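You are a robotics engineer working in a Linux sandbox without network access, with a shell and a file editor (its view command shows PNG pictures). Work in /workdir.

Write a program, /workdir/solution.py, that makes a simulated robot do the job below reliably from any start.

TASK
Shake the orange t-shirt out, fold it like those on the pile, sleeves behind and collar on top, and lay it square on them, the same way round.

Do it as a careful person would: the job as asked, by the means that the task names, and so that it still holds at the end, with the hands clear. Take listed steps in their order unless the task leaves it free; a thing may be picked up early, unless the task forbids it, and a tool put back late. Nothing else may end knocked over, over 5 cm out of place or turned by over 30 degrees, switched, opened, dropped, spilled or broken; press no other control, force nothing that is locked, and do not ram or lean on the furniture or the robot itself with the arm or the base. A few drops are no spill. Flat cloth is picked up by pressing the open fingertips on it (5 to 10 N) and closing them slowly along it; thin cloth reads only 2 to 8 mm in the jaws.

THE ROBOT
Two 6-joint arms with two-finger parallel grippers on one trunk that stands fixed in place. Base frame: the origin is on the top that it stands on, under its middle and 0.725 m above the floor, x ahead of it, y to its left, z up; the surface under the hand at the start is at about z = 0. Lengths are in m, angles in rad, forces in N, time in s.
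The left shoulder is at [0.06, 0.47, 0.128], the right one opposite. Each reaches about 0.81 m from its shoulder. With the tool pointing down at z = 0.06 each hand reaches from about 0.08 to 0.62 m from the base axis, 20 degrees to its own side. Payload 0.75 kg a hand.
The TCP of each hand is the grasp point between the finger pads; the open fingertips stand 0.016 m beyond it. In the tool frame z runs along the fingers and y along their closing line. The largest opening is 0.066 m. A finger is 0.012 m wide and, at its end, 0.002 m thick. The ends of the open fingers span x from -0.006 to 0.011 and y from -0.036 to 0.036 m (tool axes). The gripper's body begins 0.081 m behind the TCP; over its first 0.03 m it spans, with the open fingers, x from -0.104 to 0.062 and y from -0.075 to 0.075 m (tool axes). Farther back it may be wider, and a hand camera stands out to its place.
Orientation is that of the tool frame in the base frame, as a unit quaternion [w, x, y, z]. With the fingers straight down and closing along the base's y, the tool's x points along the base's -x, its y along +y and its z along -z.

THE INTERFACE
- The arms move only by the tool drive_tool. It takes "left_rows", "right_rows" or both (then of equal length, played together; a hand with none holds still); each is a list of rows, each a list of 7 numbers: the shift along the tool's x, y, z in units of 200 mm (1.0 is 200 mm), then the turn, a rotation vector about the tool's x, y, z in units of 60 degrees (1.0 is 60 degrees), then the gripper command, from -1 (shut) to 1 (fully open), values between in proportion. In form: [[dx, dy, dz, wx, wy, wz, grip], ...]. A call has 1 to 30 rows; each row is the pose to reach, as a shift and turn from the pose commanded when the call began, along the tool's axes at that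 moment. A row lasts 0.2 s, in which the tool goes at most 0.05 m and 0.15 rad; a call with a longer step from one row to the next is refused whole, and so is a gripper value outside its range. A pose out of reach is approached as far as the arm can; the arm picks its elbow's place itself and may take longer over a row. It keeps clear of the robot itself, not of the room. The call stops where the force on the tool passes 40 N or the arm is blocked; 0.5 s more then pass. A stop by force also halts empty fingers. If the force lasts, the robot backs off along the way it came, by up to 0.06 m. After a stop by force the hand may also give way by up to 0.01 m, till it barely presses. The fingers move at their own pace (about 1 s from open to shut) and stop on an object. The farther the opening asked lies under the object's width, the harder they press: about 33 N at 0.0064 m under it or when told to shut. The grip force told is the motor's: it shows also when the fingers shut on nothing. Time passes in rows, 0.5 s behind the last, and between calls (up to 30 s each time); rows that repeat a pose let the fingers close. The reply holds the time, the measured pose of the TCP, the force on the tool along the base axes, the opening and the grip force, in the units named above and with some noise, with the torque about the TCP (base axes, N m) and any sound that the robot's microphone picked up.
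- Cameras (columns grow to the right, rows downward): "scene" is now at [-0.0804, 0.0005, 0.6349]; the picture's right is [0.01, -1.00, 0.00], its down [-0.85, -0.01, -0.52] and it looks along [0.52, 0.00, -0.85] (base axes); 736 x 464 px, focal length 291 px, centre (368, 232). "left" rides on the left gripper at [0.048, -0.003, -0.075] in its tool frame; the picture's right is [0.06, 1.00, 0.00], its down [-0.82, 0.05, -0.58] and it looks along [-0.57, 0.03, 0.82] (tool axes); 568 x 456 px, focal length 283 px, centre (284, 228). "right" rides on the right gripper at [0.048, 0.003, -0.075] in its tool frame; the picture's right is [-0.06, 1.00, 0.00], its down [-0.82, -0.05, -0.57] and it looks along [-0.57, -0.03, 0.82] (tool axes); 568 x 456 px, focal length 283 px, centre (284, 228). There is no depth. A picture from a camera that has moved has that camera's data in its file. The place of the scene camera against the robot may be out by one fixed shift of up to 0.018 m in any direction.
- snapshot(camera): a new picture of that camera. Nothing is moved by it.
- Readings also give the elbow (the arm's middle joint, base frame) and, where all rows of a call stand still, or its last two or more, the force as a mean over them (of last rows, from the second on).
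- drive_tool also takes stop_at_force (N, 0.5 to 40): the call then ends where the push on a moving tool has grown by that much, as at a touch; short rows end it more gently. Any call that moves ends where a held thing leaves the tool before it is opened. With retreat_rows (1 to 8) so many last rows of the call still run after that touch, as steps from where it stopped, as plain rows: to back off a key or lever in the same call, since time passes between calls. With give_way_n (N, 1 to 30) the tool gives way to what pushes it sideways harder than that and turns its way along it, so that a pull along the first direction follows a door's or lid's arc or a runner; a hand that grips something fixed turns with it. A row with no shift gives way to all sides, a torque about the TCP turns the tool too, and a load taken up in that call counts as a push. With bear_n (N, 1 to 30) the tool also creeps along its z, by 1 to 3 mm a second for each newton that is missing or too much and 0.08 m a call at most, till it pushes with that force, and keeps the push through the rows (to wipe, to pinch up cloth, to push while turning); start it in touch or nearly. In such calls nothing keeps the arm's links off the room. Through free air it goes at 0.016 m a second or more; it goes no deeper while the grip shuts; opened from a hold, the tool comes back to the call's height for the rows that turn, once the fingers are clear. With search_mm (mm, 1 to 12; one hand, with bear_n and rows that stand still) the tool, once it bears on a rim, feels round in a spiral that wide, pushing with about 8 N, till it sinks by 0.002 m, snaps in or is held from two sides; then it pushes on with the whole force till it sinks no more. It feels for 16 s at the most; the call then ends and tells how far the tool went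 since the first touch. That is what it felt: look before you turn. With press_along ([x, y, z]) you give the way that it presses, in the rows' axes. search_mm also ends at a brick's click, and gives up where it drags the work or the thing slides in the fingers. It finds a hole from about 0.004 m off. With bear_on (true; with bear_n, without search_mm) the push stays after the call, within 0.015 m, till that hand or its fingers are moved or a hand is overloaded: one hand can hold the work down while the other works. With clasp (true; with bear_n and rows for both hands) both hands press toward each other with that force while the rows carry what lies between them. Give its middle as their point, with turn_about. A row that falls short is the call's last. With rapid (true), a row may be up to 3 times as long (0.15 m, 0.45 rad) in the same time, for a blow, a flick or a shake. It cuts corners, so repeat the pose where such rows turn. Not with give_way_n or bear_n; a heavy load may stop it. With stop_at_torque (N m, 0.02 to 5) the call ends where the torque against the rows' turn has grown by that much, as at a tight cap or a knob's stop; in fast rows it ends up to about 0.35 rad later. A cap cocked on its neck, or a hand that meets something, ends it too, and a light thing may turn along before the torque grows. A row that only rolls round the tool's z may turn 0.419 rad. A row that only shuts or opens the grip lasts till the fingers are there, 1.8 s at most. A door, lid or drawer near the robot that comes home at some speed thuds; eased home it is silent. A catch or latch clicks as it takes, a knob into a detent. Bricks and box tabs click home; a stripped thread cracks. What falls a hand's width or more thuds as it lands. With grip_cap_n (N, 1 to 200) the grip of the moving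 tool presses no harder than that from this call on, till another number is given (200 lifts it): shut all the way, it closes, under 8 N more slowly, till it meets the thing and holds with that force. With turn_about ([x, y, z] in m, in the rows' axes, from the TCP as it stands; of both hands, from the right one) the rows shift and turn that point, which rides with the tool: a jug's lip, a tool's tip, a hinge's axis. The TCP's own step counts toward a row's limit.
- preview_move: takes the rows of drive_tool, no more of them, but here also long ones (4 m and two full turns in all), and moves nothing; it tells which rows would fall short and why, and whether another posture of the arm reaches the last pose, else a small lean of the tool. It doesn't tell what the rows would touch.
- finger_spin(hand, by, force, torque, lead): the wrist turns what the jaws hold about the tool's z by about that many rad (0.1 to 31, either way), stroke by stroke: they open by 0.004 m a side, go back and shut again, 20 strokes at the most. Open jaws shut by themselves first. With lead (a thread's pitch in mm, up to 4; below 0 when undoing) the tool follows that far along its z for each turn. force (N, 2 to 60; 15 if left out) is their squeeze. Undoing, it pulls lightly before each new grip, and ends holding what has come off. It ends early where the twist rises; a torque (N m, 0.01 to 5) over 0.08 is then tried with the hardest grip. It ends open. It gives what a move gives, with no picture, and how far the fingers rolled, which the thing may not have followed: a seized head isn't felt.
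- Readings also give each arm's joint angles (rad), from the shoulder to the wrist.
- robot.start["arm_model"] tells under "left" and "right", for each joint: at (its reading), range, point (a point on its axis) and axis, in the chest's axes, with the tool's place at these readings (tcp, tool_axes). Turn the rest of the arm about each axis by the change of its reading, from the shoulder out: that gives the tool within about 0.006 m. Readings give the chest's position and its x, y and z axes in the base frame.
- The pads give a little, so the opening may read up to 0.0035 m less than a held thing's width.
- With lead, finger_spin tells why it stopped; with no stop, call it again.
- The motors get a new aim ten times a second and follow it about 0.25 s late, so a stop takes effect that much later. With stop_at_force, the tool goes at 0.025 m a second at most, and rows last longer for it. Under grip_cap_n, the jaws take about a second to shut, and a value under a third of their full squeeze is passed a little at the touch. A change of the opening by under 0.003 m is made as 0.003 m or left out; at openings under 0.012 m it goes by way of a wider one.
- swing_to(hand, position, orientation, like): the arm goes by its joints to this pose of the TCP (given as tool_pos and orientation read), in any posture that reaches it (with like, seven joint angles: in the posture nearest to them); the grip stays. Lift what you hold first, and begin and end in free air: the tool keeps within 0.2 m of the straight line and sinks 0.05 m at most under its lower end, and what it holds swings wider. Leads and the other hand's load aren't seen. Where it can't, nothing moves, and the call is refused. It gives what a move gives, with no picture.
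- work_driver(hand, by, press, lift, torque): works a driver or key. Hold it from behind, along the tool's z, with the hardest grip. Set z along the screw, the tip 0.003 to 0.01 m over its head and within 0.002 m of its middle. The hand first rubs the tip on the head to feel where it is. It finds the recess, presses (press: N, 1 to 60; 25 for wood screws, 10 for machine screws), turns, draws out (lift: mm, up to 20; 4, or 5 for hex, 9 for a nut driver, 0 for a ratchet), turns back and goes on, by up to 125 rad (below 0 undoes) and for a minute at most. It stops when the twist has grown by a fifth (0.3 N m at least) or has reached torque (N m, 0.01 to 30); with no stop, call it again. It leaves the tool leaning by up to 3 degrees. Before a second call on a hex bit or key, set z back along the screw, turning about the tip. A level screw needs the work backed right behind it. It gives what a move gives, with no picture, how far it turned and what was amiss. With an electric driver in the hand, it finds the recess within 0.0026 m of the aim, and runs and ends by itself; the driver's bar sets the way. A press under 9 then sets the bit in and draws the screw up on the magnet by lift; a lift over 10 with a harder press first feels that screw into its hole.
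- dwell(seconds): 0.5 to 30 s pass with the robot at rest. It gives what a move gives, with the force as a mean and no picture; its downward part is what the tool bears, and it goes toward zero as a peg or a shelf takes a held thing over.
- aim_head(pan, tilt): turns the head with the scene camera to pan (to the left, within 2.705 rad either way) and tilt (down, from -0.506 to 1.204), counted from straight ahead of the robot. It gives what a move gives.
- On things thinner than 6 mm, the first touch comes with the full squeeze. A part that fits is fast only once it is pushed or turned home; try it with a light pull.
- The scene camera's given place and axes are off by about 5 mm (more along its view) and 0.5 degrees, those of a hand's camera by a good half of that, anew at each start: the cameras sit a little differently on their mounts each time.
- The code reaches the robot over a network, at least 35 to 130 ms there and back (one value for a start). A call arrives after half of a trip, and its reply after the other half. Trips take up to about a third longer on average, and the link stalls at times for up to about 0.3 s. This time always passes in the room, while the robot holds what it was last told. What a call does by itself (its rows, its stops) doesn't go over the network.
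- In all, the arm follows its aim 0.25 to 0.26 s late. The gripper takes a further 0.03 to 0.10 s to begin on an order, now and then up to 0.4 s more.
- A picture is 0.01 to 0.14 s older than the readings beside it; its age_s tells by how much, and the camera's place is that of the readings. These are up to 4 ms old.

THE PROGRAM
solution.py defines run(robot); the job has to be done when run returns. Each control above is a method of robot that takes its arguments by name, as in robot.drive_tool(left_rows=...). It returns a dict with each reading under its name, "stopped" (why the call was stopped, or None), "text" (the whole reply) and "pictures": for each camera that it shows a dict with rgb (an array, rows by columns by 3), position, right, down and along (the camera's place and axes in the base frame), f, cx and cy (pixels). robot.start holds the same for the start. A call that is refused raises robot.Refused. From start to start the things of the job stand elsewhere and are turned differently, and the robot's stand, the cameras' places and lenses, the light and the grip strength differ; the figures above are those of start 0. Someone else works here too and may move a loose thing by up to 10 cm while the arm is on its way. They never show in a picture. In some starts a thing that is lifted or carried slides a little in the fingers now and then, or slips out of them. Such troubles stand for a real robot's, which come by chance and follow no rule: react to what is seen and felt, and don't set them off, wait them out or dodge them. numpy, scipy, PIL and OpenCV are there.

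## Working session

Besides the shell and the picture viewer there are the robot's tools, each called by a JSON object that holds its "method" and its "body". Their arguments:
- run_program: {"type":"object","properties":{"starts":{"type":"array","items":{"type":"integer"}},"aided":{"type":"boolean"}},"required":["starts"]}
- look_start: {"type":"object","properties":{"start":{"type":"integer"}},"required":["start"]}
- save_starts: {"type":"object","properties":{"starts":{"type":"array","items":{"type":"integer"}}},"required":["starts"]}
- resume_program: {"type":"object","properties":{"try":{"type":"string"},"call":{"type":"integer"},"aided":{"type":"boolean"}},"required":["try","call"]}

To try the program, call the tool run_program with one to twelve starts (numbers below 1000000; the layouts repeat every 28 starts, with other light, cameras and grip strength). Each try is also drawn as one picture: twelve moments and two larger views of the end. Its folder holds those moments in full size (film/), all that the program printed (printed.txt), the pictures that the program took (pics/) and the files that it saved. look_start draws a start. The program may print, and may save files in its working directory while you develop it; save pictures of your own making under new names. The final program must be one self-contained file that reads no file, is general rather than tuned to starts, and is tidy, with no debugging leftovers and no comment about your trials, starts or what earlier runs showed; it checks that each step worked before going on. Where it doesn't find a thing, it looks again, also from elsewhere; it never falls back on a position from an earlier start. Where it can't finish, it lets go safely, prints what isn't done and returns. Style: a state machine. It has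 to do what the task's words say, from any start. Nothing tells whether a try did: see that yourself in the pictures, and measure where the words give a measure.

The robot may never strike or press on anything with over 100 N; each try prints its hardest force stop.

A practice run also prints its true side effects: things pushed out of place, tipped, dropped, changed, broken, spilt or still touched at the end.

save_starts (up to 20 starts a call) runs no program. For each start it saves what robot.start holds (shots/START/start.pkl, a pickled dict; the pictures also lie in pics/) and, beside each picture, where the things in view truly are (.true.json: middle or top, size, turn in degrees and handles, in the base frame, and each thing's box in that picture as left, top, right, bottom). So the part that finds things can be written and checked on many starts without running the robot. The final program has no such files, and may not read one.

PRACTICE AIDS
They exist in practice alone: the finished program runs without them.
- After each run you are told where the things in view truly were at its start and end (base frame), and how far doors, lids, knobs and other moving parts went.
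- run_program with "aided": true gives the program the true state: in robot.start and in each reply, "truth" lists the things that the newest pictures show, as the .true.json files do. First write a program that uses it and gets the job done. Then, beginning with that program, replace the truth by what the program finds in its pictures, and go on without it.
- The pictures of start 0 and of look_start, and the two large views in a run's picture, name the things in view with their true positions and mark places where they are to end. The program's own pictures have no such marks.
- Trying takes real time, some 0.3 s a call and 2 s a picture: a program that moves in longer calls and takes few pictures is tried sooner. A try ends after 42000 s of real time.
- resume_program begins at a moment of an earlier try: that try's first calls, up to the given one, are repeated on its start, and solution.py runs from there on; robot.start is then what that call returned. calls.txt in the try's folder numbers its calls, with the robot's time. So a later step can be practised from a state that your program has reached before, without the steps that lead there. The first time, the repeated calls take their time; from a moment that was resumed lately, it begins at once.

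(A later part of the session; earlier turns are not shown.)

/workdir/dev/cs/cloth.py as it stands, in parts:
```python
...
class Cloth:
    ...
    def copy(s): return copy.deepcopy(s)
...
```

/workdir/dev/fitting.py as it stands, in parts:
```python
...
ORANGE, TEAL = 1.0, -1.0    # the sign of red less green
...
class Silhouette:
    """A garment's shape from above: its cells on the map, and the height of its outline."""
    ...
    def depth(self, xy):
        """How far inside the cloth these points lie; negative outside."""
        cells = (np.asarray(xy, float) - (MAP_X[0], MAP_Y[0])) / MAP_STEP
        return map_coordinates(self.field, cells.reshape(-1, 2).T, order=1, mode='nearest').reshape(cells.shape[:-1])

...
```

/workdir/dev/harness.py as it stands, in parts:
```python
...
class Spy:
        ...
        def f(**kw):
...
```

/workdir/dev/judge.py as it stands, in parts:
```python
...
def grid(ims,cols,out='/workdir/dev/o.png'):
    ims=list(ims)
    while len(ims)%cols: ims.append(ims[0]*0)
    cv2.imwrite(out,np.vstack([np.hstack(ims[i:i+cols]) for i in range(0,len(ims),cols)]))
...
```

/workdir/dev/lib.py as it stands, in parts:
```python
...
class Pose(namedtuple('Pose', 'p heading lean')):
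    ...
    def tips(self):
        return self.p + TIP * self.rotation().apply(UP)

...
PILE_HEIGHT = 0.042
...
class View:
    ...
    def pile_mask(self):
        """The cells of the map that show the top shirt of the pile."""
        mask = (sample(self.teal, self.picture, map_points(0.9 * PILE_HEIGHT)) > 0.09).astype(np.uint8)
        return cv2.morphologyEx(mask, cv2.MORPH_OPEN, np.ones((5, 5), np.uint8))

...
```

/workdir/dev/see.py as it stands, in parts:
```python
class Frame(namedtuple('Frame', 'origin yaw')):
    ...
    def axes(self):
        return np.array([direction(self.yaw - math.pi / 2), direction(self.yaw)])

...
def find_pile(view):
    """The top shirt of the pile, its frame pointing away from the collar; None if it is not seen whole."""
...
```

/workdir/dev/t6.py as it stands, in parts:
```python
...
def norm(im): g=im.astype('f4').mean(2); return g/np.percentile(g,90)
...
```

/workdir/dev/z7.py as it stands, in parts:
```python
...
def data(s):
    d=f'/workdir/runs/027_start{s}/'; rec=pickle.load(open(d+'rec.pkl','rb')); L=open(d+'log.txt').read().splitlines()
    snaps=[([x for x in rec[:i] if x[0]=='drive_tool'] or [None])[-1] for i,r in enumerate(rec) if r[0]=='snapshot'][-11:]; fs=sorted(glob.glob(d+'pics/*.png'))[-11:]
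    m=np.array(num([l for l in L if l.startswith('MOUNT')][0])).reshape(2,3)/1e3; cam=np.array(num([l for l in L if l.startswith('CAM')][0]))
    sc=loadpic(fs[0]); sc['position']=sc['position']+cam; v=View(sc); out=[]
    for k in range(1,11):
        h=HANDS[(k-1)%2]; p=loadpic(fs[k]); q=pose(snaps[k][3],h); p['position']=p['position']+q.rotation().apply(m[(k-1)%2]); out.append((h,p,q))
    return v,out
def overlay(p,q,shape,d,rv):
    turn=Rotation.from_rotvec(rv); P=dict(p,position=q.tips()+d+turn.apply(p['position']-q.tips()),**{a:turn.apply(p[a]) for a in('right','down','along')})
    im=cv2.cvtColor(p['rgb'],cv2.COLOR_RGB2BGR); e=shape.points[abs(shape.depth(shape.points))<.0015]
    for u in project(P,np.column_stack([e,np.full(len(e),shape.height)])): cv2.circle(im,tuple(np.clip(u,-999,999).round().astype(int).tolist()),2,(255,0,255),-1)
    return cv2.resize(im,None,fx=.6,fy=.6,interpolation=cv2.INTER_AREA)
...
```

```bash
cd /workdir; cat dev/see.py dev/fitting.py; cat dev/z7.py dev/x3.py dev/xb.sh
```

```text
class Frame(namedtuple('Frame', 'origin yaw')):
    """Axes on the table: s runs along yaw, t to the right of it."""

    def axes(self):
        return np.array([direction(self.yaw - math.pi / 2), direction(self.yaw)])

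    def xy(self, *ts):
        return self.origin + np.asarray(ts[0] if len(ts) == 1 else ts, float) @ self.axes()

    def local(self, xy):
        return (np.asarray(xy)[..., :2] - self.origin) @ self.axes().T


def along_lines(lines, step):
    """Points and left-hand normals along polygonal lines."""
    points, normals = [], []
    for corners in map(np.array, lines):
        for a, b in zip(corners, corners[1:]):
            n = max(1, round(np.linalg.norm(b - a) / step))
            points += [a + (b - a) * (i + 0.5) / n for i in range(n)]
            normals += [unit([a[1] - b[1], b[0] - a[0]])] * n
    return np.array(points), np.array(normals)


def mirrored(line):
    return [line, np.array(line)[::-1] * [1, -1]]


# Outlines of the robot's own dark parts: on the table, and in the plane of the open fingertips.
STAND_EDGES = [*mirrored([(0.168, 0.48), (0.168, 0.441), (0.103, 0.376), (0.016, 0.376), (-0.028, 0.422)]),
               [np.array([0.004, 0.0]) + 0.0545 * direction(a) for a in np.radians(np.arange(130, -131, -10))]]
FINGER_EDGES = mirrored([(0.004, 0.05), (0.0088, 0.033), (-0.001, 0.033), (-0.024, 0.0442)])


def camera_error(picture, edges=STAND_EDGES, grain=0.003):
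    """The shift of a camera that puts these edges of the robot where they belong."""
    points, normals = along_lines(edges, 2.7 * grain)
    shade = np.log(cv2.GaussianBlur(picture['rgb'].astype(np.float32).mean(2), (0, 0), 0.6) + 10)
    best = np.zeros(3)
    for steps in (grain * np.arange(-9, 10), grain / 3 * np.arange(-4, 5)):
        shifts = best + np.stack(np.meshgrid(steps, steps, steps), -1).reshape(-1, 3)
        outer, inner = (sample(shade, picture, np.pad(points + k * normals, ((0, 0), (0, 1))) - shifts[:, None])
                        for k in (grain, -grain))
        score = np.tanh((outer - inner) / 0.6).mean(1) - 40 * shifts[:, 2] ** 2
        best = shifts[np.argmax(score)]
    return best


def mount_error(picture, pose):
    """The shift of a hand's camera along the tool's axes, from a picture of its fully open fingers."""
    back = pose.rotation().inv()
    axes = {axis: back.apply(picture[axis]) for axis in ('right', 'down', 'along')}
    return camera_error(dict(picture, position=back.apply(picture['position'] - pose.tips()), **axes), FINGER_EDGES, 0.0008)


PILE_SIZE = (0.192, 0.218)
Pile = namedtuple('Pile', 'frame width length')


def find_pile(view):
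    """The top shirt of the pile, its frame pointing away from the collar; None if it is not seen whole."""
    for contour in cv2.findContours(view.pile_mask(), cv2.RETR_EXTERNAL, cv2.CHAIN_APPROX_NONE)[0]:
        if not 0.03 < cv2.contourArea(contour) * MAP_STEP ** 2 < 0.06:
            continue
        edge = cell_to_xy(contour[:, 0, 1], contour[:, 0, 0])

        def box(yaw):
            return np.percentile(Frame(np.zeros(2), yaw).local(edge), [5, 95], axis=0)

        yaw = min(np.radians(np.arange(0, 90, 0.5)), key=lambda a: np.prod(np.diff(box(a), axis=0)))
        if np.diff(np.diff(box(yaw), axis=0)[0]) < 0:
            yaw += math.pi / 2
        low, high = box(yaw)
        if np.abs(high - low - PILE_SIZE).max() > 0.02:
            continue
        frame = Frame(Frame(np.zeros(2), yaw).xy((low + high) / 2), yaw)
        t, s = frame.local(edge).T
        middle, sides = abs(t) < 0.02, [(abs(s) < 0.065) & (k * t > 0) for k in (-1, 1)]
        if s[middle & (s > 0)].mean() < -s[middle & (s < 0)].mean():
            yaw += math.pi
        yaw -= np.mean([np.polyfit(s[side], t[side], 1)[0] for side in sides])
        return Pile(Frame(frame.origin, wrap(yaw)), *(high - low))
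    return None


# Stretches of the flat shirt's outline, as (t, s): t across it, s toward the collar, which ends at s = 0.
NECK_LINE = [(-0.066, -0.012), (-0.053, 0.0), (-0.03, -0.01), (0.0, -0.0135), (0.03, -0.01), (0.053, 0.0), (0.066, -0.012)]
SHOULDER_LINE = [(0.066, -0.014), (0.147, -0.057), (0.165, -0.071)]
CUFF_LINE = [(0.228, -0.156), (0.203, -0.188)]
CORNER_LINE = [(0.155, -0.32), (0.153, -0.424), (-0.02, -0.424)]
HEM_LINE = [(0.154, -0.35), (0.153, -0.424), (-0.153, -0.424), (-0.154, -0.35)]
ORANGE, TEAL = 1.0, -1.0    # the sign of red less green

Match = namedtuple('Match', 'frame quality')
Band = namedtuple('Band', 'frame widths length ragged')
Packet = namedtuple('Packet', 'offset misplaced misshapen fill')


class Silhouette:
    """A garment's shape from above: its cells on the map, and the height of its outline."""

    def __init__(self, mask, height):
        self.mask, self.height = mask.astype(np.uint8), height
        inner, outer = (cv2.distanceTransform(m, cv2.DIST_L2, 5) for m in (self.mask, 1 - self.mask))
        self.field = cv2.GaussianBlur(np.where(self.mask, inner - 0.5, 0.5 - outer) * MAP_STEP, (0, 0), 0.8)
        self.points = cell_to_xy(*np.nonzero(self.mask))

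    def depth(self, xy):
        """How far inside the cloth these points lie; negative outside."""
        cells = (np.asarray(xy, float) - (MAP_X[0], MAP_Y[0])) / MAP_STEP
        return map_coordinates(self.field, cells.reshape(-1, 2).T, order=1, mode='nearest').reshape(cells.shape[:-1])

    def edge(self, start, way):
        """The last point of cloth on a ray."""
        ray = np.asarray(start) + np.arange(0, 0.5, 0.001)[:, None] * unit(way)
        inside = np.nonzero(self.depth(ray) > 0)[0]
        if not len(inside):
            raise Trouble('the cloth is not where its outline says')
        return ray[inside[-1]]

    def band(self, guess, half):
        """The cloth as a straight band, measured from half before to half behind the origin of a rough frame."""
        stations = np.linspace(-half, half, 9)
        sides = np.array([[guess.local(self.edge(guess.xy(0, s), k * guess.axes()[0]))[0] for k in (-1, 1)]
                          for s in stations])
        slope, offset = np.polyfit(stations, sides.mean(1), 1)
        frame = Frame(guess.xy(offset, 0), guess.yaw - slope)
        widths = np.diff(sides)[:, 0]
        t, s = frame.local(self.points).T
        low, high = np.percentile(s, [0.3, 99.7])
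        return Band(Frame(frame.xy(0, (low + high) / 2), frame.yaw), widths, high - low, abs(t).max() - np.median(widths) / 2)

    def match(self, lines, yaw, spread, near, within):
        """The best place for clockwise stretches of outline whose middle lies near a point."""
        points, normals = along_lines(lines, 0.006)
        middle = points.mean(0)
        coarse = cv2.GaussianBlur(self.mask.astype(np.float32), (0, 0), 1.5)[::2, ::2]
        cells = cell_to_xy(*(2 * np.indices(coarse.shape)))
        allowed = np.linalg.norm(cells - near, axis=-1) < within
        size = int(np.linalg.norm(points - middle, axis=1).max() / (2 * MAP_STEP)) + 5
        best = (-1.0, None, None)
        for angle in yaw + np.linspace(-spread, spread, 2 * int(spread / 0.06) + 1):
            kernel = np.zeros((2 * size + 1, 2 * size + 1), np.float32)
            for offset in (-0.009, -0.004, 0.004, 0.009):
                spots = Frame(np.zeros(2), angle).xy(points - middle + offset * normals) / (2 * MAP_STEP)
                np.add.at(kernel, tuple(np.round(spots).astype(int).T + size), -np.sign(offset))
            score = cv2.filter2D(coarse, -1, kernel, borderType=cv2.BORDER_CONSTANT) * allowed
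            k = np.unravel_index(np.argmax(score), score.shape)
            if score[k] > best[0]:
                best = (score[k], cells[k], angle)

        def misfit(q):
            return self.depth(Frame(q[:2], q[2]).xy(points - middle))

        q = least_squares(misfit, [*best[1], best[2]], loss='cauchy', f_scale=0.003, x_scale=[1, 1, 8],
                          diff_step=None, max_nfev=25).x
        frame = Frame(Frame(q[:2], q[2]).xy(-middle), q[2])
        inner, outer = (self.depth(frame.xy(points + k * normals)) for k in (-0.006, 0.006))
        return Match(frame, float(np.mean((inner > 0) & (outer < 0))))


def shirt_shape(view, heights=(0.004,)):
    return Silhouette(binary_fill_holes(view.cloth_mask(heights)), np.mean(heights))


def hand_error(picture, tips, shape, colour):
    """How far the fingertips truly lie from where they are read, by a garment's outline in the hand's camera."""
    r, g, b = cv2.split(cv2.GaussianBlur(picture['rgb'].astype(np.float32), (0, 0), 1.2))
    cloth = cv2.morphologyEx((colour * (r - g) / (r + g + b + 20) > 0.15).astype(np.uint8), cv2.MORPH_OPEN, np.ones((5, 5)))
    table = (g > 0.5 * np.percentile(g, 97)) & (cloth == 0)
    outline = cloth - cv2.erode(cloth, np.ones((3, 3)))
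    v, u = np.nonzero(outline * cv2.dilate(table.astype(np.uint8), np.ones((9, 9))))
    rays = picture['along'] + (np.outer(u + 0.5 - picture['cx'], picture['right'])
                               + np.outer(v + 0.5 - picture['cy'], picture['down'])) / picture['f']

    def hits(q):
        turn = Rotation.from_rotvec(q[3:])
        eye, ways = tips + q[:3] + turn.apply(picture['position'] - tips), turn.apply(rays)
        return eye[:2] + ways[:, :2] * (shape.height - eye[2]) / np.minimum(ways[:, 2:], -0.01)

    if len(rays) > 100:
        rays = rays[(np.linalg.norm(hits(np.zeros(6)) - tips[:2], axis=1) < 0.16) & (abs(shape.depth(hits(np.zeros(6)))) < 0.03)]
    if len(rays) < 100:
        return np.zeros(2)
    likely = np.array([0.012, 0.012, 0.006, 0.06, 0.06, 0.06])
    q = np.zeros(6)
    for blur in (0.008, 0.002):
        q = least_squares(lambda q: np.append(np.arcsinh(shape.depth(hits(q)) / blur) * math.sqrt(40 / len(rays)), q / likely),
                          q, x_scale=likely, max_nfev=30).x
    fitting = np.mean(abs(shape.depth(hits(q))) < 0.003)
    log('SIGHT', 1e3 * q[:3], np.degrees(q[3:]), len(rays), fitting)  #dev
    return q[:2] * (fitting > 0.6 and np.linalg.norm(q[:2]) < 0.03)
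import pickle,glob,time,sys,re
Q=[]; log=lambda *a:Q.append(a)
exec(open('lib.py').read()); exec(open('see.py').read()); exec(open('fitting.py').read())
import os; os.environ['SOL']='/workdir/dev/solution_023.py'
from util import loadpic
from judge import grid
num=lambda s:[float(x) for x in re.findall(r'-?\d+\.?\d*(?:e-?\d+)?',s)]
def pose(r,h): return Pose.of(r[h+'_tool_pos'],Rotation.from_quat(np.roll(r[h+'_orientation'],-1)),0)
def data(s):
    d=f'/workdir/runs/027_start{s}/'; rec=pickle.load(open(d+'rec.pkl','rb')); L=open(d+'log.txt').read().splitlines()
    snaps=[([x for x in rec[:i] if x[0]=='drive_tool'] or [None])[-1] for i,r in enumerate(rec) if r[0]=='snapshot'][-11:]; fs=sorted(glob.glob(d+'pics/*.png'))[-11:]
    m=np.array(num([l for l in L if l.startswith('MOUNT')][0])).reshape(2,3)/1e3; cam=np.array(num([l for l in L if l.startswith('CAM')][0]))
    sc=loadpic(fs[0]); sc['position']=sc['position']+cam; v=View(sc); out=[]
    for k in range(1,11):
        h=HANDS[(k-1)%2]; p=loadpic(fs[k]); q=pose(snaps[k][3],h); p['position']=p['position']+q.rotation().apply(m[(k-1)%2]); out.append((h,p,q))
    return v,out
def overlay(p,q,shape,d,rv):
    turn=Rotation.from_rotvec(rv); P=dict(p,position=q.tips()+d+turn.apply(p['position']-q.tips()),**{a:turn.apply(p[a]) for a in('right','down','along')})
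    im=cv2.cvtColor(p['rgb'],cv2.COLOR_RGB2BGR); e=shape.points[abs(shape.depth(shape.points))<.0015]
    for u in project(P,np.column_stack([e,np.full(len(e),shape.height)])): cv2.circle(im,tuple(np.clip(u,-999,999).round().astype(int).tolist()),2,(255,0,255),-1)
    return cv2.resize(im,None,fx=.6,fy=.6,interpolation=cv2.INTER_AREA)
if __name__=='__main__':
  ims=[]
  for s in range(12):
    v,D=data(s); shape=Silhouette(v.pile_mask(),PILE_HEIGHT); F=find_pile(v).frame; E=[]
    for h,p,q in D:
        Q.clear(); hand_error(p,q.tips(),shape,TEAL); a=Q[-1] if Q else (0,np.zeros(3),np.zeros(3),0,0)
        E.append([*(F.axes()@a[1][:2]),a[4]])
        if s<2: ims.append(overlay(p,q,shape,a[1]/1e3,np.radians(a[2])))
    E=np.array(E); f=lambda x:' '.join('%3.0f'%k for k in x)
    print('%2d'%s,'Ls',f(E[0::2,1]),'| Rs',f(E[1::2,1]),'| Lt',f(E[0::2,0]),'| Rt',f(E[1::2,0]),'| fit',f(10*E[0::2,2]),'/',f(10*E[1::2,2]))
  grid(ims[0:10:2]+ims[1:10:2]+ims[10::2]+ims[11::2],5)


def run(robot):
    robot = dev_start(robot)
    job = self = Job(robot); robot.arms = arms = job.arms
    log('MOUNT', *(1e3 * m for m in self.mounts.values()))
    self.survey()
    arms.move(speed=0.55, **PARKED)
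    CUR.update(state='pile', k=0); view = self.look(); self.pile = find_pile(view) or self.pile; shape = Silhouette(view.pile_mask(), PILE_HEIGHT)
    self.aim = Frame(self.pile.frame.xy(-0.002, -0.003), self.pile.frame.yaw)
    self.approach(abreast(self.aim, 0.1, 0.03, 0.15, DRAPE_LEANS), 0.056)
    for tag, s, z, bow, span in (('a', 0.1, 0.085, -.2, .1), ('b', 0.1, 0.12, -.2, .1), ('c', -0.1, 0.09, 0., .1), ('d', 0.02, 0.13, -.13, .1), ('e', 0.1, 0.075, -.2, .066)):
        CUR.update(state=tag, k=0)
        e = self.sight(abreast(self.aim, span, s, z, DRAPE_LEANS, bow), shape, TEAL)
        log('GAUGE', tag, *(1e3 * self.aim.axes() @ x for x in e.values()))
    arms.move(speed=0.4, **abreast(self.aim, 0.1, 0.03, 0.15, DRAPE_LEANS))
# xb.sh experiment.py 'PLAN=...'
cd /workdir/dev; (cat head.py lib.py see.py fitting.py harness.py ids.py variants.py job.py $1; echo; echo "$2") > ../solution.py
```

```bash
cd /workdir/dev; time python3 z7.py; cat judge.py; ls /workdir/runs | tail -30
```

```text
 0 Ls   6  -8 -17 -12   2 | Rs   9   7  -0  -1   9 | Lt   5 -35 -19  -8   9 | Rt  10  11   3  14  12 | fit   5   8   4   8   6 /  10  10   8   9  10
 1 Ls  -5  -6  -6  -7   1 | Rs  -0  -0 -16 -14  -1 | Lt -12 -33 -11 -14  -1 | Rt  12  11   1   9  13 | fit   6   9   6   7   6 /  10  10  10   8  10
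 2 Ls  -3  -6  -3  -3  -3 | Rs   6   7  -4  -6   5 | Lt -19 -28  12  -9   8 | Rt   7   6  -3   8   9 | fit   7  10  10  10  10 /  10  10   9   9  10
 3 Ls  -6  -6 -11 -12   0 | Rs   3   3 -11 -14   3 | Lt -16 -18 -20  -5  -1 | Rt  11  10  -1   8  11 | fit   5   7   4   6   5 /  10  10  10   9  10
 4 Ls   3   2 -11  -4   2 | Rs   8   7  -8  -7   7 | Lt   6  -1  -8 -19  28 | Rt   5   4 -12   2   4 | fit   6   4   4   6   6 /  10  10  10   8  10
 5 Ls  -1 -10 -17  -1  -2 | Rs   0  -0 -13  -5  -0 | Lt  16 -14  -0 -12  34 | Rt   6   6 -11   2   8 | fit   7   8   5  10   7 /  10  10  10   9  10
 6 Ls  14   0   2  21  16 | Rs   3   2  -9  -5   3 | Lt  -6   0  29   2  -5 | Rt   9   8   1  15   9 | fit   6   0   5   7   6 /  10  10  10   9  10
 7 Ls  -9 -14 -13 -14  -8 | Rs   2   2  -9  -7   1 | Lt  -9 -21 -17 -14 -13 | Rt   6   6   1  -4   4 | fit   6   6   7   6   5 /  10  10   7   9  10
 8 Ls  -1  10 -17  14  -1 | Rs   8   3  -6 -12   2 | Lt  16  -6  -7   7  51 | Rt   7   7  -4   6   8 | fit   6   5   5   9  10 /  10  10  10   9  10
 9 Ls   7  -2 -19 -13  -4 | Rs   2   3 -11 -18   2 | Lt   1  -6 -13 -11  25 | Rt  10   9  -2   6   9 | fit   4   6   6   8   6 /  10  10  10   9  10
10 Ls   2  -6 -18  13   1 | Rs  13  13  -2   3  12 | Lt  14  -1 -15  -5   3 | Rt   4   5  -9  -2   7 | fit   6   5   7   9   6 /  10  10   8  10  10
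11 Ls   7  -0 -10 -11  -2 | Rs   3   2 -12 -14   2 | Lt  13 -31 -21 -19  32 | Rt   8   7   3   2   9 | fit   4   6   6   6  10 /  10  10   9   8  10
"""judge.py run : end pictures rectified in the pile's frame, with the program's own measures"""
import sys,glob,math,re,os,numpy as np,cv2
from util import loadpic
S={}; exec(open(os.environ.get('SOL','/workdir/solution.py')).read(),S)
def rect(p,c,yaw,z,box,res):
    A=np.array([[math.sin(yaw),-math.cos(yaw)],[math.cos(yaw),math.sin(yaw)]])
    P=np.stack(np.meshgrid(np.arange(*box[0],res),np.arange(*box[1],res)[::-1]),-1)@A+c; P=np.dstack([P,np.full(P.shape[:2],z)])
    d=P-p['position']; zz=d@p['along']; u=p['cx']-.5+p['f']*(d@p['right'])/zz; v=p['cy']-.5+p['f']*(d@p['down'])/zz
    im=cv2.remap(cv2.cvtColor(p['rgb'],cv2.COLOR_RGB2BGR),u.astype('f4'),v.astype('f4'),cv2.INTER_CUBIC); return np.clip(im*(215/np.percentile(im,85)),0,255).astype('u1'),A
def grid(ims,cols,out='/workdir/dev/o.png'):
    ims=list(ims)
    while len(ims)%cols: ims.append(ims[0]*0)
    cv2.imwrite(out,np.vstack([np.hstack(ims[i:i+cols]) for i in range(0,len(ims),cols)]))
def scenes(run,s):
    fs=sorted(glob.glob(f'/workdir/runs/{run}_start{s}/pics/*_scene.png'))
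    shift=S['camera_error'](loadpic(fs[2]))
    def load(f):
        p=loadpic(f); p['position']=p['position']+shift; return p
    return fs,load
def starts(run): return sorted(int(d.split('start')[1]) for d in glob.glob(f'/workdir/runs/{run}_start*'))
if __name__=='__main__':
    run=sys.argv[1]; ims=[]
    for s in ([int(a) for a in sys.argv[2].split(',')] if len(sys.argv)>2 else starts(run)):
        fs,load=scenes(run,s)
        pile=None
        for f in fs[::-1][1:]:
            pile=S['find_pile'](S['View'](load(f)))
            if pile: break
        p=load(fs[-1]); v=S['View'](p)
        j=S['Job'].__new__(S['Job']); j.pile=pile
        try:
            k=j.measure_packet(v); cr=v.creases(pile.frame,(-0.085,0.085),(-0.06,0.1),0.062)
            sh=S['Silhouette'](v,S['PACKET_HEIGHTS']); box=np.percentile(pile.frame.local(sh.points),[.1,99.9],axis=0)
            print(s,'pile',pile.frame.origin.round(3),round(math.degrees(pile.frame.yaw),1),round(pile.width,3),round(pile.length,3),'box',(box.T*1000).round().astype(int).tolist(),'neck %.0f'%(1000*(S['neck_offset'](sh,pile.frame,-pile.length/2)-.004)),'flaw %.4f fill %.3f crease %.1f'%(k.flaw,k.fill,cr*1e4))
        except S['Trouble'] as e: print(s,'trouble',e)
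        res=float(os.environ.get('RES',.001)); box=((-.16,.16),(-.16,.17))
        im,A=rect(p,pile.frame.origin,pile.frame.yaw,.056,box,res); q=lambda t,s_:(int((t-box[0][0])/res),int((box[1][1]-s_)/res))
        cv2.rectangle(im,q(-.0945,.1145),q(.0945,-.1145),(255,255,0),1); cv2.putText(im,f'{s}',(10,22),0,.6,(255,0,255),2)
        ims.append(im)
    grid(ims,int(os.environ.get('COLS',4)))
021_start21
021_start25
021_start26
023_start112
023_start113
023_start114
023_start115
023_start116
023_start117
023_start118
023_start119
023_start120
023_start121
023_start122
023_start123
024_start117
025_start117
026_start117
027_start0
027_start1
027_start10
027_start11
027_start2
027_start3
027_start4
027_start5
027_start6
027_start7
027_start8
027_start9
real	0m6.403s
user	0m5.600s
sys	0m0.427s
```

View /workdir/dev/o.png

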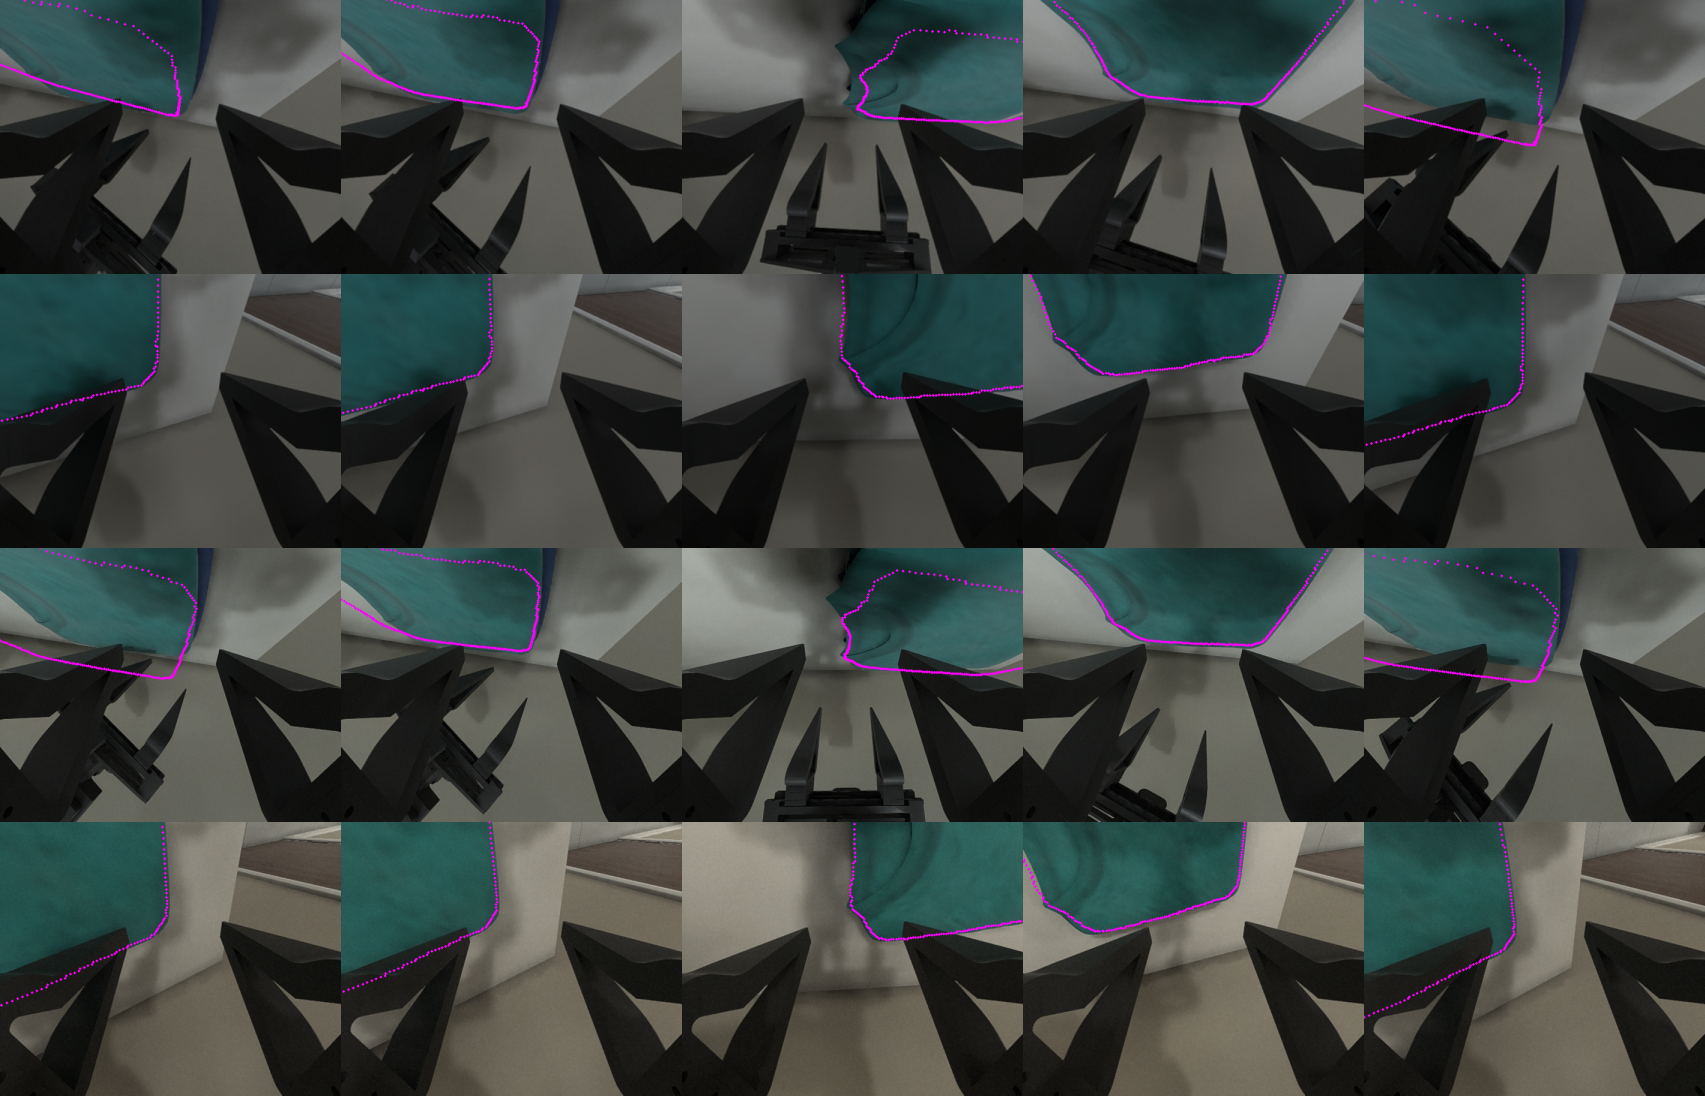

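```bash
cd /workdir/dev; cat > z8.py <<'EOF'
from z7 import *
import z7
def he(picture, tips, shape, colour, RAD=0.25, W=1):
    r, g, b = cv2.split(cv2.GaussianBlur(picture['rgb'].astype(np.float32), (0, 0), 1.2))
    total = r + g + b + 20
    cloth = cv2.morphologyEx((colour * (r - g) / total > 0.13).astype(np.uint8), cv2.MORPH_OPEN, np.ones((5, 5)))
    beside = ((g > 0.5 * np.percentile(g, 97)) | ((b - g) / total > 0.08)) & (cloth == 0)
    outline = cloth - cv2.erode(cloth, np.ones((3, 3)))
    v, u = np.nonzero(outline * cv2.dilate(beside.astype(np.uint8), np.ones((9, 9))))
    rays = picture['along'] + (np.outer(u + 0.5 - picture['cx'], picture['right'])
                               + np.outer(v + 0.5 - picture['cy'], picture['down'])) / picture['f']
    def hits(q, rays):
        turn = Rotation.from_rotvec(q[3:])
        eye, ways = tips + q[:3] + turn.apply(picture['position'] - tips), turn.apply(rays)
        return eye[:2] + ways[:, :2] * (shape.height - eye[2]) / np.minimum(ways[:, 2:], -0.05)
    def misfit(q):
        down = -Rotation.from_rotvec(q[3:]).apply(rays)[:, 2] / np.linalg.norm(rays, axis=1)
        return shape.depth(hits(q, rays)) * np.maximum(down, 0.1) ** W
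    if len(rays) < 100: return np.zeros(6), 0, (u, v)
    likely = np.array([0.012, 0.012, 0.006, 0.06, 0.06, 0.06])
    q = np.zeros(6)
    for blur in (0.01, 0.004, 0.0015):
        q = least_squares(lambda q: np.append(np.arcsinh(misfit(q) / blur) * math.sqrt(40 / len(rays)), q / likely), q, x_scale=likely, max_nfev=30).x
    return q, np.mean(abs(misfit(q)) < 0.002), (u, v)
if __name__=='__main__':
  ims=[]
  for s in range(12):
    v,D=data(s); shape=Silhouette(v.pile_mask(),PILE_HEIGHT); F=find_pile(v).frame; E=[]
    for h,p,q in D:
        x,fit,(uu,vv)=he(p,q.tips(),shape,TEAL,W=float(sys.argv[1]))
        E.append([*(F.axes()@x[:2]*1e3),fit,x[2]*1e3,*(np.degrees(F.axes()@x[3:5])),np.degrees(x[5])])
        if s<4 and h=='left':
            p=dict(p,rgb=p['rgb'].copy()); p['rgb'][vv,uu]=(255,255,0); ims.append(overlay(p,q,shape,x[:3],x[3:]))
    E=np.array(E); f=lambda x:' '.join('%3.0f'%k for k in x)
    print('%2d'%s,'Ls',f(E[0::2,1]),'| Rs',f(E[1::2,1]),'| Lt',f(E[0::2,0]),'| Lz',f(E[0::2,3]),'| Lrot',f(E[0::2,4]),'/',f(E[0::2,5]),'/',f(E[0::2,6]),'| fit',f(10*E[0::2,2]))
  grid(ims,5)
EOF
python3 z8.py 2; python3 z8.py 1
```

```text
 0 Ls  -8   2  -4  -3  -9 | Rs   9   7  -2   1   8 | Lt -13  -2  -4 -13 -15 | Lz -11  -6 -23  15  -8 | Lrot  -4  -8   1  -0  -4 / -10  -3 -13   0  -8 /  -5  -1   0   0  -3 | fit   8   6  10   9   8
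 1 Ls   1   6  -3  -1  -4 | Rs  -0  -1 -17 -12  -1 | Lt  -1  -5  12 -12 -16 | Lz -10  -6  -5  17  -5 | Lrot  -7  -8   3   1  -4 /  -8  -5  -5   0  -8 /  -2  -2  -0  -1  -4 | fit   8   6   8  10   9
 2 Ls  -5   1   1  -2   3 | Rs   5   5  -5  -4   5 | Lt  -3  -1  -3  -9 -15 | Lz -11  -8   3  11 -11 | Lrot  -4  -6   2   2  -8 /  -7  -2  -1   2  -4 /  -3  -0   1   1  -1 | fit   7   6  10  10   6
 3 Ls  -6  -2   2   3 -12 | Rs   3   3 -11 -10   2 | Lt -15 -18  -9 -16  -5 | Lz -11 -11 -20  10 -14 | Lrot  -3  -4   2   1   0 /  -8  -7 -12  -0 -11 /  -6  -7   0  -1  -2 | fit   8   7   8   9   9
 4 Ls  -6  -9   0   4   8 | Rs   7   7  -5  -4   6 | Lt  -4 -19 -21 -24 -11 | Lz -24 -18 -14  14 -14 | Lrot  -2  -4   7  -2 -10 / -15 -12 -14  -1  -9 /  -0  -4   5   1  -1 | fit  10   8   6   9   7
 5 Ls  -5  -0 -18 -10 -13 | Rs  -0  -1 -12  -2  -1 | Lt  -3  -3   8 -10 -12 | Lz  -9  -6  -2  20  -6 | Lrot  -6  -7   3   2  -2 / -10  -6  -5  -2 -10 /  -2  -1  -2  -2  -5 | fit   8   6   9  10   8
 6 Ls   7  -9 -16  -2   6 | Rs   3   2  -8  -0   3 | Lt  -6 -27   3 -17   0 | Lz -19 -11 -20  17 -20 | Lrot  -2  -6   4  -1  -3 / -14 -10 -16  -5 -14 /  -2  -7   1  -2  -1 | fit   8   7   9   7  10
 7 Ls  -9  -5  -1  -4 -12 | Rs   1   0 -12  -4   1 | Lt -20 -28 -16 -14   2 | Lz -11 -11 -19  12 -19 | Lrot  -4  -5   6   1  -3 /  -9  -8 -14   1 -14 /  -6  -7   2  -1  -2 | fit   7   7   8   9   9
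 8 Ls -11   1 -10 -10 -13 | Rs   2   2  -7  -8   2 | Lt -12  -4   0 -17  -4 | Lz -11  -4  -5  20 -12 | Lrot  -5 -11   9  -2  -4 / -13  -6 -11  -2 -14 /  -5  -1   1   1  -1 | fit   8   6   8   8   8
 9 Ls -12  -9 -23  -8  -2 | Rs   2   2 -11 -14   1 | Lt  -5 -14  -3 -10  -8 | Lz -14 -13 -16  13 -10 | Lrot  -1  -3   6  -0  -9 / -13 -11 -16  -2  -8 /  -3  -7   1   1  -0 | fit   8   7   5  10   7
10 Ls  -8  -4  -5  -4  -8 | Rs  12  12  -3   5  11 | Lt -13 -17 -16 -16   8 | Lz -10 -11 -17  20 -17 | Lrot  -5  -6   4  -2  -2 / -13 -11 -14  -1 -15 /  -5  -7   2   1  -0 | fit   8   7   8   9   9
11 Ls   1  -0  -3  -1  -2 | Rs   3   2 -13 -11   2 | Lt -19 -28 -17 -17 -11 | Lz -15 -14 -17  15 -15 | Lrot  -5  -9   3  -1  -7 / -10  -8 -12   1 -12 /  -4  -4   2   1  -1 | fit   8   7   8   9  10
 0 Ls  -4   1 -16  -8  -6 | Rs   9   6  -2  -0   8 | Lt -20  -8  17 -13 -17 | Lz  -2  12 -31  18  -5 | Lrot  -2  -3   2   1  -4 /  -6   1 -17   1  -7 /  -8  -0  -2   1  -6 | fit   4   4   6   9   4
 1 Ls   3   6  -5  -5  -2 | Rs  -0  -1 -17 -13  -1 | Lt -12  -9   7 -15 -23 | Lz  13  11   6  20  -2 | Lrot  -2  -4   3   3  -3 /  -1   1   1   1  -7 /  -2  -1  -0  -1  -5 | fit   3   3   8  10   4
 2 Ls  -2   2  -0  -5   2 | Rs   6   5  -5  -6   5 | Lt  -8  -6  -2  -8 -13 | Lz  -2   5   7  13  19 | Lrot  -3  -5   2   2  -3 /  -1   3   1   3   7 /   0   1   2   2  -3 | fit   3   4  10  10   4
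 3 Ls  -3  -0 -10  -3 -18 | Rs   3   3 -11 -12   3 | Lt -25 -22  19 -14  48 | Lz  -4  -5 -31  14 -32 | Lrot  -2  -0   4   3  -0 /  -5  -6 -17   1 -17 /  -7  -7  -1  -0   2 | fit   3   4   6   8  10
 4 Ls -19  -8 -16  -1  10 | Rs   7   7  -5  -6   6 | Lt  53 -20 -20 -23  -9 | Lz -39 -18 -44  18  12 | Lrot  -1  -3   4  -1  -5 / -21 -11 -16   0   1 /   2  -6   9   3  -2 | fit  10   4   5   9   4
 5 Ls  -5  -1 -20 -15 -11 | Rs  -0  -1 -13  -3  -1 | Lt -17  -7   3 -13 -16 | Lz  13  13   2  22  -4 | Lrot   0  -3   3   3  -1 /  -3  -0  -4  -2 -10 /  -2  -1  -1  -1  -7 | fit   3   3   9  10   4
 6 Ls   4 -17 -17 -15 -15 | Rs   3   2  -8  -2   3 | Lt  26 -26  34 -13  51 | Lz -32  -2 -33  23 -32 | Lrot   1   1   2   3  -2 / -17 -11 -19  -2 -19 /   0  -9  -6  -1   2 | fit   5   4   4   7  10
 7 Ls  -4  -3 -12  -9 -11 | Rs   2   1 -12  -6   1 | Lt -34 -38  18 -11  17 | Lz  -6   2 -37  15 -20 | Lrot  -7  -2   2   3   1 /  -6  -4 -19   2 -21 /  -7  -8  -1  -1   2 | fit   4   3   5   8   6
 8 Ls  -7   3  -9 -14 -11 | Rs   3   3  -7 -10   2 | Lt -21  -7   6 -13  19 | Lz   0  19 -32  22 -20 | Lrot  -3  -8   0  -0   0 /  -9   2 -18  -0 -20 / -10  -1  -0   1   2 | fit   4   3   5   7   7
 9 Ls -12  -7 -16 -12   0 | Rs   2   2 -11 -17   1 | Lt  25 -17 -17  -9  15 | Lz -31  -7 -40  16   4 | Lrot   0  -2   4   1  -6 / -16  -9 -17  -1   1 /   1  -9   6   2   3 | fit   5   4   5   9   4
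10 Ls  -5  -2 -17 -11 -12 | Rs  12  12  -3   2  11 | Lt -15 -24  22 -15  54 | Lz  -5   0 -36  23 -31 | Lrot  -4  -3  -1  -0  -1 / -10  -9 -17   0 -17 / -11  -9  -2   3   1 | fit   4   3   5   8  10
11 Ls   0   1 -15  -7 -12 | Rs   3   2 -14 -14   2 | Lt -29 -29  11 -17  41 | Lz  -5  -2 -35  18 -33 | Lrot  -4  -3   2   0  -1 /  -7  -6 -16   3 -15 /  -7  -7  -1   2   1 | fit   4   3   5   8  10
```

View /workdir/dev/o.png

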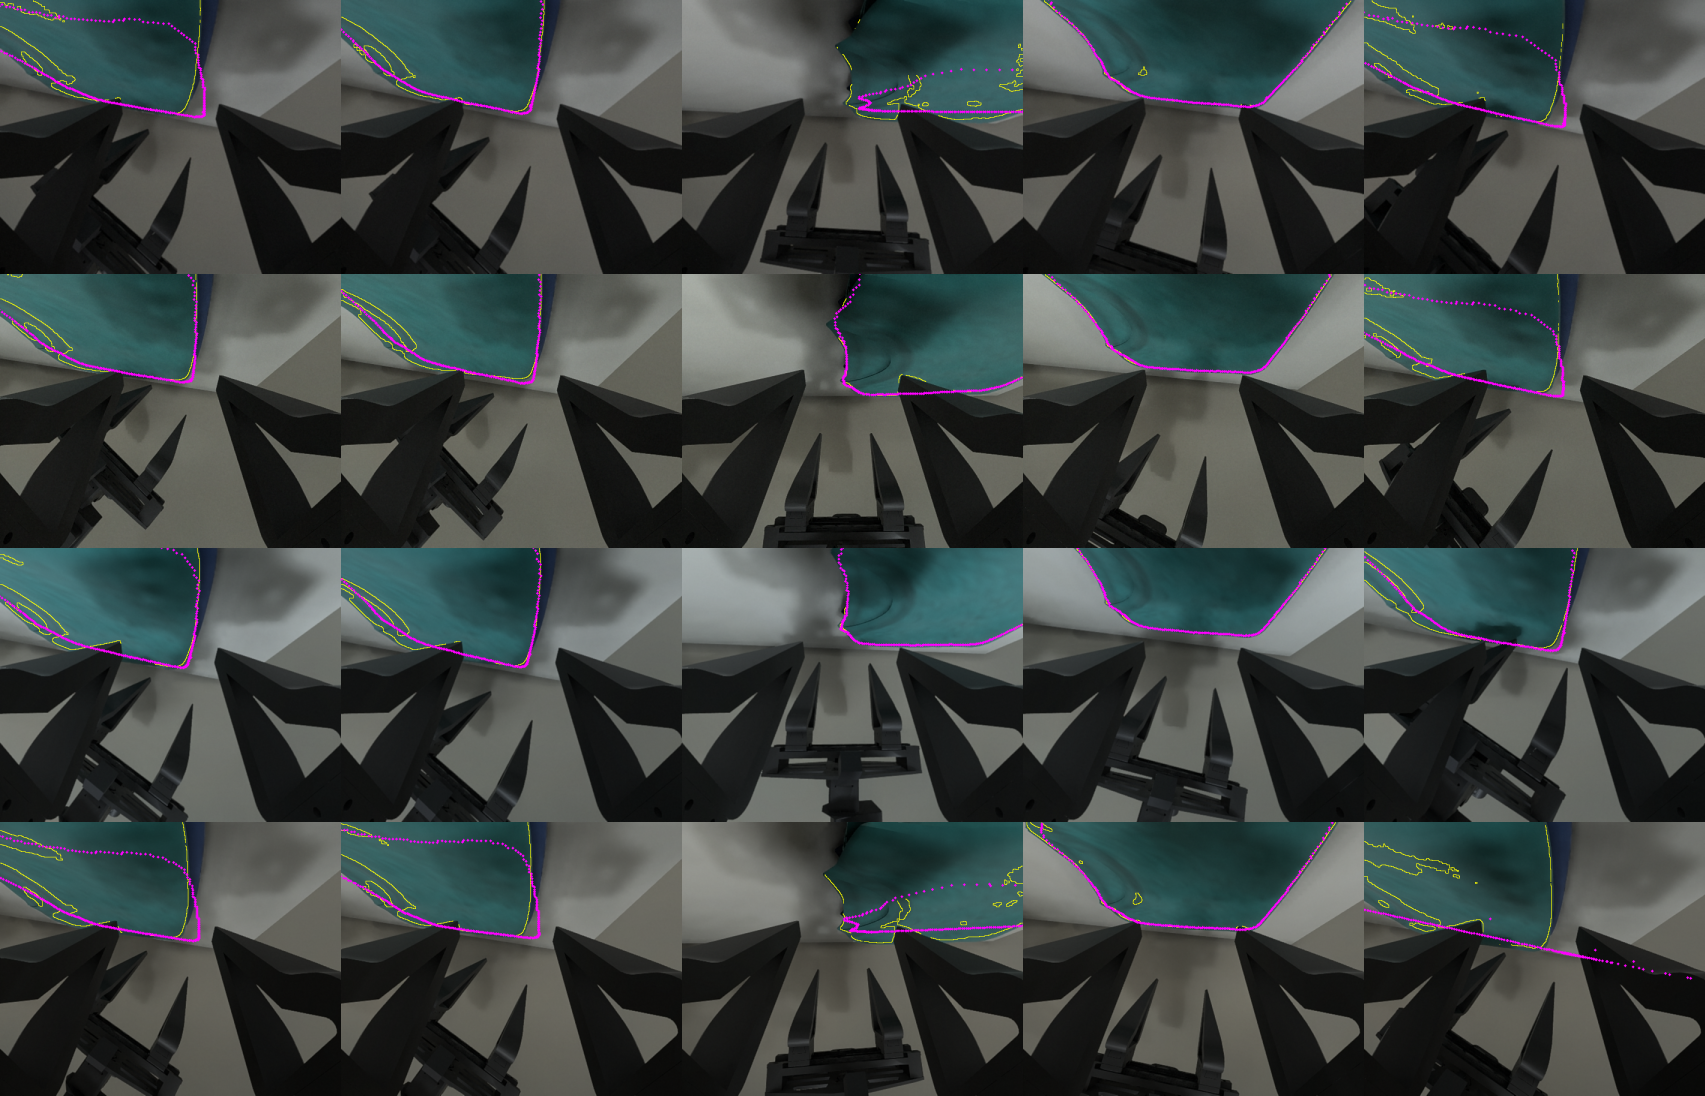

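```bash
cd /workdir/dev; cat > z8.py <<'EOF'
from z7 import *
import z7
def he(picture, tips, shape, colour, ZS=0.006):
    r, g, b = cv2.split(cv2.GaussianBlur(picture['rgb'].astype(np.float32), (0, 0), 1.2))
    total = r + g + b + 20
    under = (b - g) / total > 0.08
    cloth = cv2.morphologyEx((((r - g) / total / colour > 1) & ~under).astype(np.uint8), cv2.MORPH_OPEN, np.ones((5, 5)))
    beside = ((g > 0.5 * np.percentile(g, 97)) | under) & (cloth == 0)
    outline = cloth - cv2.erode(cloth, np.ones((3, 3)))
    v, u = np.nonzero(outline * cv2.dilate(beside.astype(np.uint8), np.ones((9, 9))))
    rays = picture['along'] + (np.outer(u + 0.5 - picture['cx'], picture['right'])
                               + np.outer(v + 0.5 - picture['cy'], picture['down'])) / picture['f']
    edge = shape.points[(shape.depth(shape.points) < 0.0015)]
    edge = np.column_stack([edge, np.full(len(edge), shape.height)]) - tips
    from scipy.spatial import cKDTree
    rays = rays[::3] / np.linalg.norm(rays[::3], axis=1, keepdims=True)
    def misfit(q):
        turn = Rotation.from_rotvec(q[3:])
        ways = edge - q[:3] - turn.apply(picture['position'] - tips)
        return cKDTree(ways / np.linalg.norm(ways, axis=1, keepdims=True)).query(turn.apply(rays))[0]
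    if len(rays) < 30: return np.zeros(6), 0, (u, v)
    likely = np.array([0.012, 0.012, ZS, 0.06, 0.06, 0.06])
    q = np.zeros(6)
    for blur in (0.06, 0.015):
        q = least_squares(lambda q: np.append(np.arcsinh(misfit(q) / blur) * math.sqrt(40 / len(rays)), q / likely), q, x_scale=likely, max_nfev=30).x
    return q, np.mean(abs(misfit(q)) < 0.02), (u, v)
if __name__=='__main__':
  ims=[]; A=[]
  for s in range(12):
    v,D=data(s); shape=Silhouette(v.pile_mask(),float(sys.argv[1])); F=find_pile(v).frame; E=[]
    for h,p,q in D:
        x,fit,(uu,vv)=he(p,q.tips(),shape,-0.07)
        E.append([*(F.axes()@x[:2]*1e3),fit,x[2]*1e3,*(np.degrees(F.axes()@x[3:5])),np.degrees(x[5])])
        if s<4 and h=='left':
            p=dict(p,rgb=p['rgb'].copy()); p['rgb'][vv,uu]=(255,255,0); ims.append(overlay(p,q,shape,x[:3],x[3:]))
    E=np.array(E); f=lambda x:' '.join('%3.0f'%k for k in x); A.append(E)
    print('%2d'%s,'Ls',f(E[0::2,1]),'| Rs',f(E[1::2,1]),'| Lt',f(E[0::2,0]),'| Rt',f(E[1::2,0]),'| Lz',f(E[0::2,3]),'| Rz',f(E[1::2,3]),'| Lrot',f(E[0::2,4]),'/',f(E[0::2,5]),'/',f(E[0::2,6]),'| fit',f(10*E[0::2,2]))
  A=np.array(A); d=A[:,0::2,1]-A[:,1::2,1]; print(d.round().astype(int)); print(d.mean(0).round(1),d.std(0).round(1)); print(np.corrcoef(d.T).round(2))
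  grid(ims,5)
EOF
time python3 z8.py .038
```

```text
 0 Ls  -4  -3  -3  -6  -3 | Rs   6   3   1   1   5 | Lt  -6  -5   3  -7  -4 | Rt   8   7  -2  11   6 | Lz   9   9   4  10   6 | Rz   1   4   5  10   4 | Lrot  -1  -1   0   0  -1 /   3   3   2   2   2 /   1   1   0   1   2 | fit  10  10  10  10  10
 1 Ls  -1  -0  -1  -2  -0 | Rs  -3  -3 -13  -9  -4 | Lt  -8  -7   4 -11  -6 | Rt   8   7  -3   5   4 | Lz  10  10   5  12   8 | Rz   2   3   4   8   3 | Lrot   0  -0   2   1   0 /   1   1   2   1   1 /  -0  -0  -1  -1  -0 | fit  10  10  10  10  10
 2 Ls  -4  -3   4  -2  -4 | Rs   3   2  -2  -2   2 | Lt  -2  -1  -1  -5  -6 | Rt   2   2  -4   5   2 | Lz   3   4   2   5   3 | Rz   2   2   4   8   2 | Lrot  -0   0   1   2   1 /   5   4   1   3   4 /   1   0   1   1   1 | fit  10  10  10  10  10
 3 Ls  -0  -0   2   1  -0 | Rs   1   2  -8  -9   0 | Lt  -4  -6   0  -6  -3 | Rt   4   4   0   7   3 | Lz   5   6   3   6   3 | Rz   4   3   3  10   4 | Lrot   1   1   2   2   1 /   3   3   2   2   3 /  -0  -0  -0  -0   0 | fit  10  10  10  10  10
 4 Ls   2   3   2  -0   4 | Rs   2   4  -2   1   3 | Lt  -7  -4  -4 -13  -4 | Rt   2   2 -13   0   1 | Lz   8   8   2  11   9 | Rz   1  -0   5  12   0 | Lrot  -3  -3  -1  -1  -3 /   3   3   1   2   4 /   2   1   3   2   2 | fit  10  10  10  10  10
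 5 Ls  -8  -8 -16 -10  -8 | Rs  -3  -3 -10  -2  -4 | Lt  -7  -5   1  -8  -5 | Rt   2   2 -10   1   1 | Lz  11  10   6  14   8 | Rz   1   1   6   3   1 | Lrot   2   1   1   1   2 /  -0  -1  -2  -2  -1 /   0  -0  -2  -1   0 | fit  10  10  10  10  10
 6 Ls  -6  -6 -19 -10  -6 | Rs  -1  -1  -5  -3  -0 | Lt  -3  -4   1  -8  -6 | Rt   5   5  -1  10   3 | Lz  11  10   6  14  11 | Rz   2   1   8   8   2 | Lrot   1   1   1   1   2 /   1  -0  -2  -2   1 /   1   1  -1  -0   1 | fit  10  10  10  10  10
 7 Ls  -7  -7  -6  -5  -7 | Rs  -3  -3  -7  -3  -3 | Lt  -3  -5   1  -6  -4 | Rt   1   0  -9  -3   0 | Lz   3   4   5   6   2 | Rz   1   1   2   6   0 | Lrot   0   1   2   1   0 /   4   3   1   2   4 /  -0  -1  -0  -0  -0 | fit  10  10  10  10  10
 8 Ls  -6  -6  -8  -9  -7 | Rs   1   0  -4  -6  -0 | Lt  -5  -5   6  -5  -3 | Rt   4   4  -4   5   2 | Lz  11  11   4  14   8 | Rz   1   2   2   9   2 | Lrot  -3  -3  -2  -2  -3 /   1   1  -1   1   0 /   2   2   1   1   2 | fit  10  10  10  10  10
 9 Ls  -8  -8  -8 -10  -9 | Rs  -0  -1  -8  -7  -1 | Lt  -0  -2   2  -2  -5 | Rt   3   3  -3   6   1 | Lz   7   7   3   9   6 | Rz   4   4   3  10   3 | Lrot  -1  -0  -0   0   0 /   2   2  -1   0   1 /   3   2  -0   2   2 | fit  10  10  10  10  10
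10 Ls  -2  -2 -10  -6  -2 | Rs   9   8   1   7   7 | Lt  -5  -4  -1  -5  -3 | Rt   4   3 -11  -2   0 | Lz  10  11   5  15   9 | Rz   0   1   4   7   2 | Lrot  -2  -2  -2  -1  -2 /   1   1  -0   1   1 /   3   2   2   3   3 | fit  10  10  10  10  10
11 Ls  -4  -3  -1  -4  -3 | Rs  -0  -1 -10  -6  -2 | Lt  -6  -5   3  -7  -2 | Rt   3   1   2   3   2 | Lz   8   9   3  10   5 | Rz   1   2   3   6   1 | Lrot  -2  -2   1  -0  -2 /   4   4   3   4   3 /   2   1   2   2   2 | fit  10  10  10  10  10
[[ -9  -6  -4  -7  -8]
 [  2   3  11   7   4]
 [ -6  -5   6   0  -6]
 [ -1  -2  10  10   0]
 [  0   0   4  -1   1]
 [ -5  -4  -6  -8  -3]
 [ -5  -5 -14  -7  -6]
 [ -4  -4   1  -2  -4]
 [ -7  -6  -4  -3  -6]
 [ -7  -7   0  -3  -8]
 [-11 -10 -11 -13  -9]
 [ -3  -2   9   2  -2]]
[-4.8 -4.1  0.2 -2.1 -4.1] [3.6 3.3 7.8 6.2 3.8]
[[1.   0.97 0.69 0.78 0.97]
 [0.97 1.   0.72 0.77 0.96]
 [0.69 0.72 1.   0.91 0.71]
 [0.78 0.77 0.91 1.   0.75]
 [0.97 0.96 0.71 0.75 1.  ]]
real	0m10.836s
user	0m10.631s
sys	0m0.253s
```

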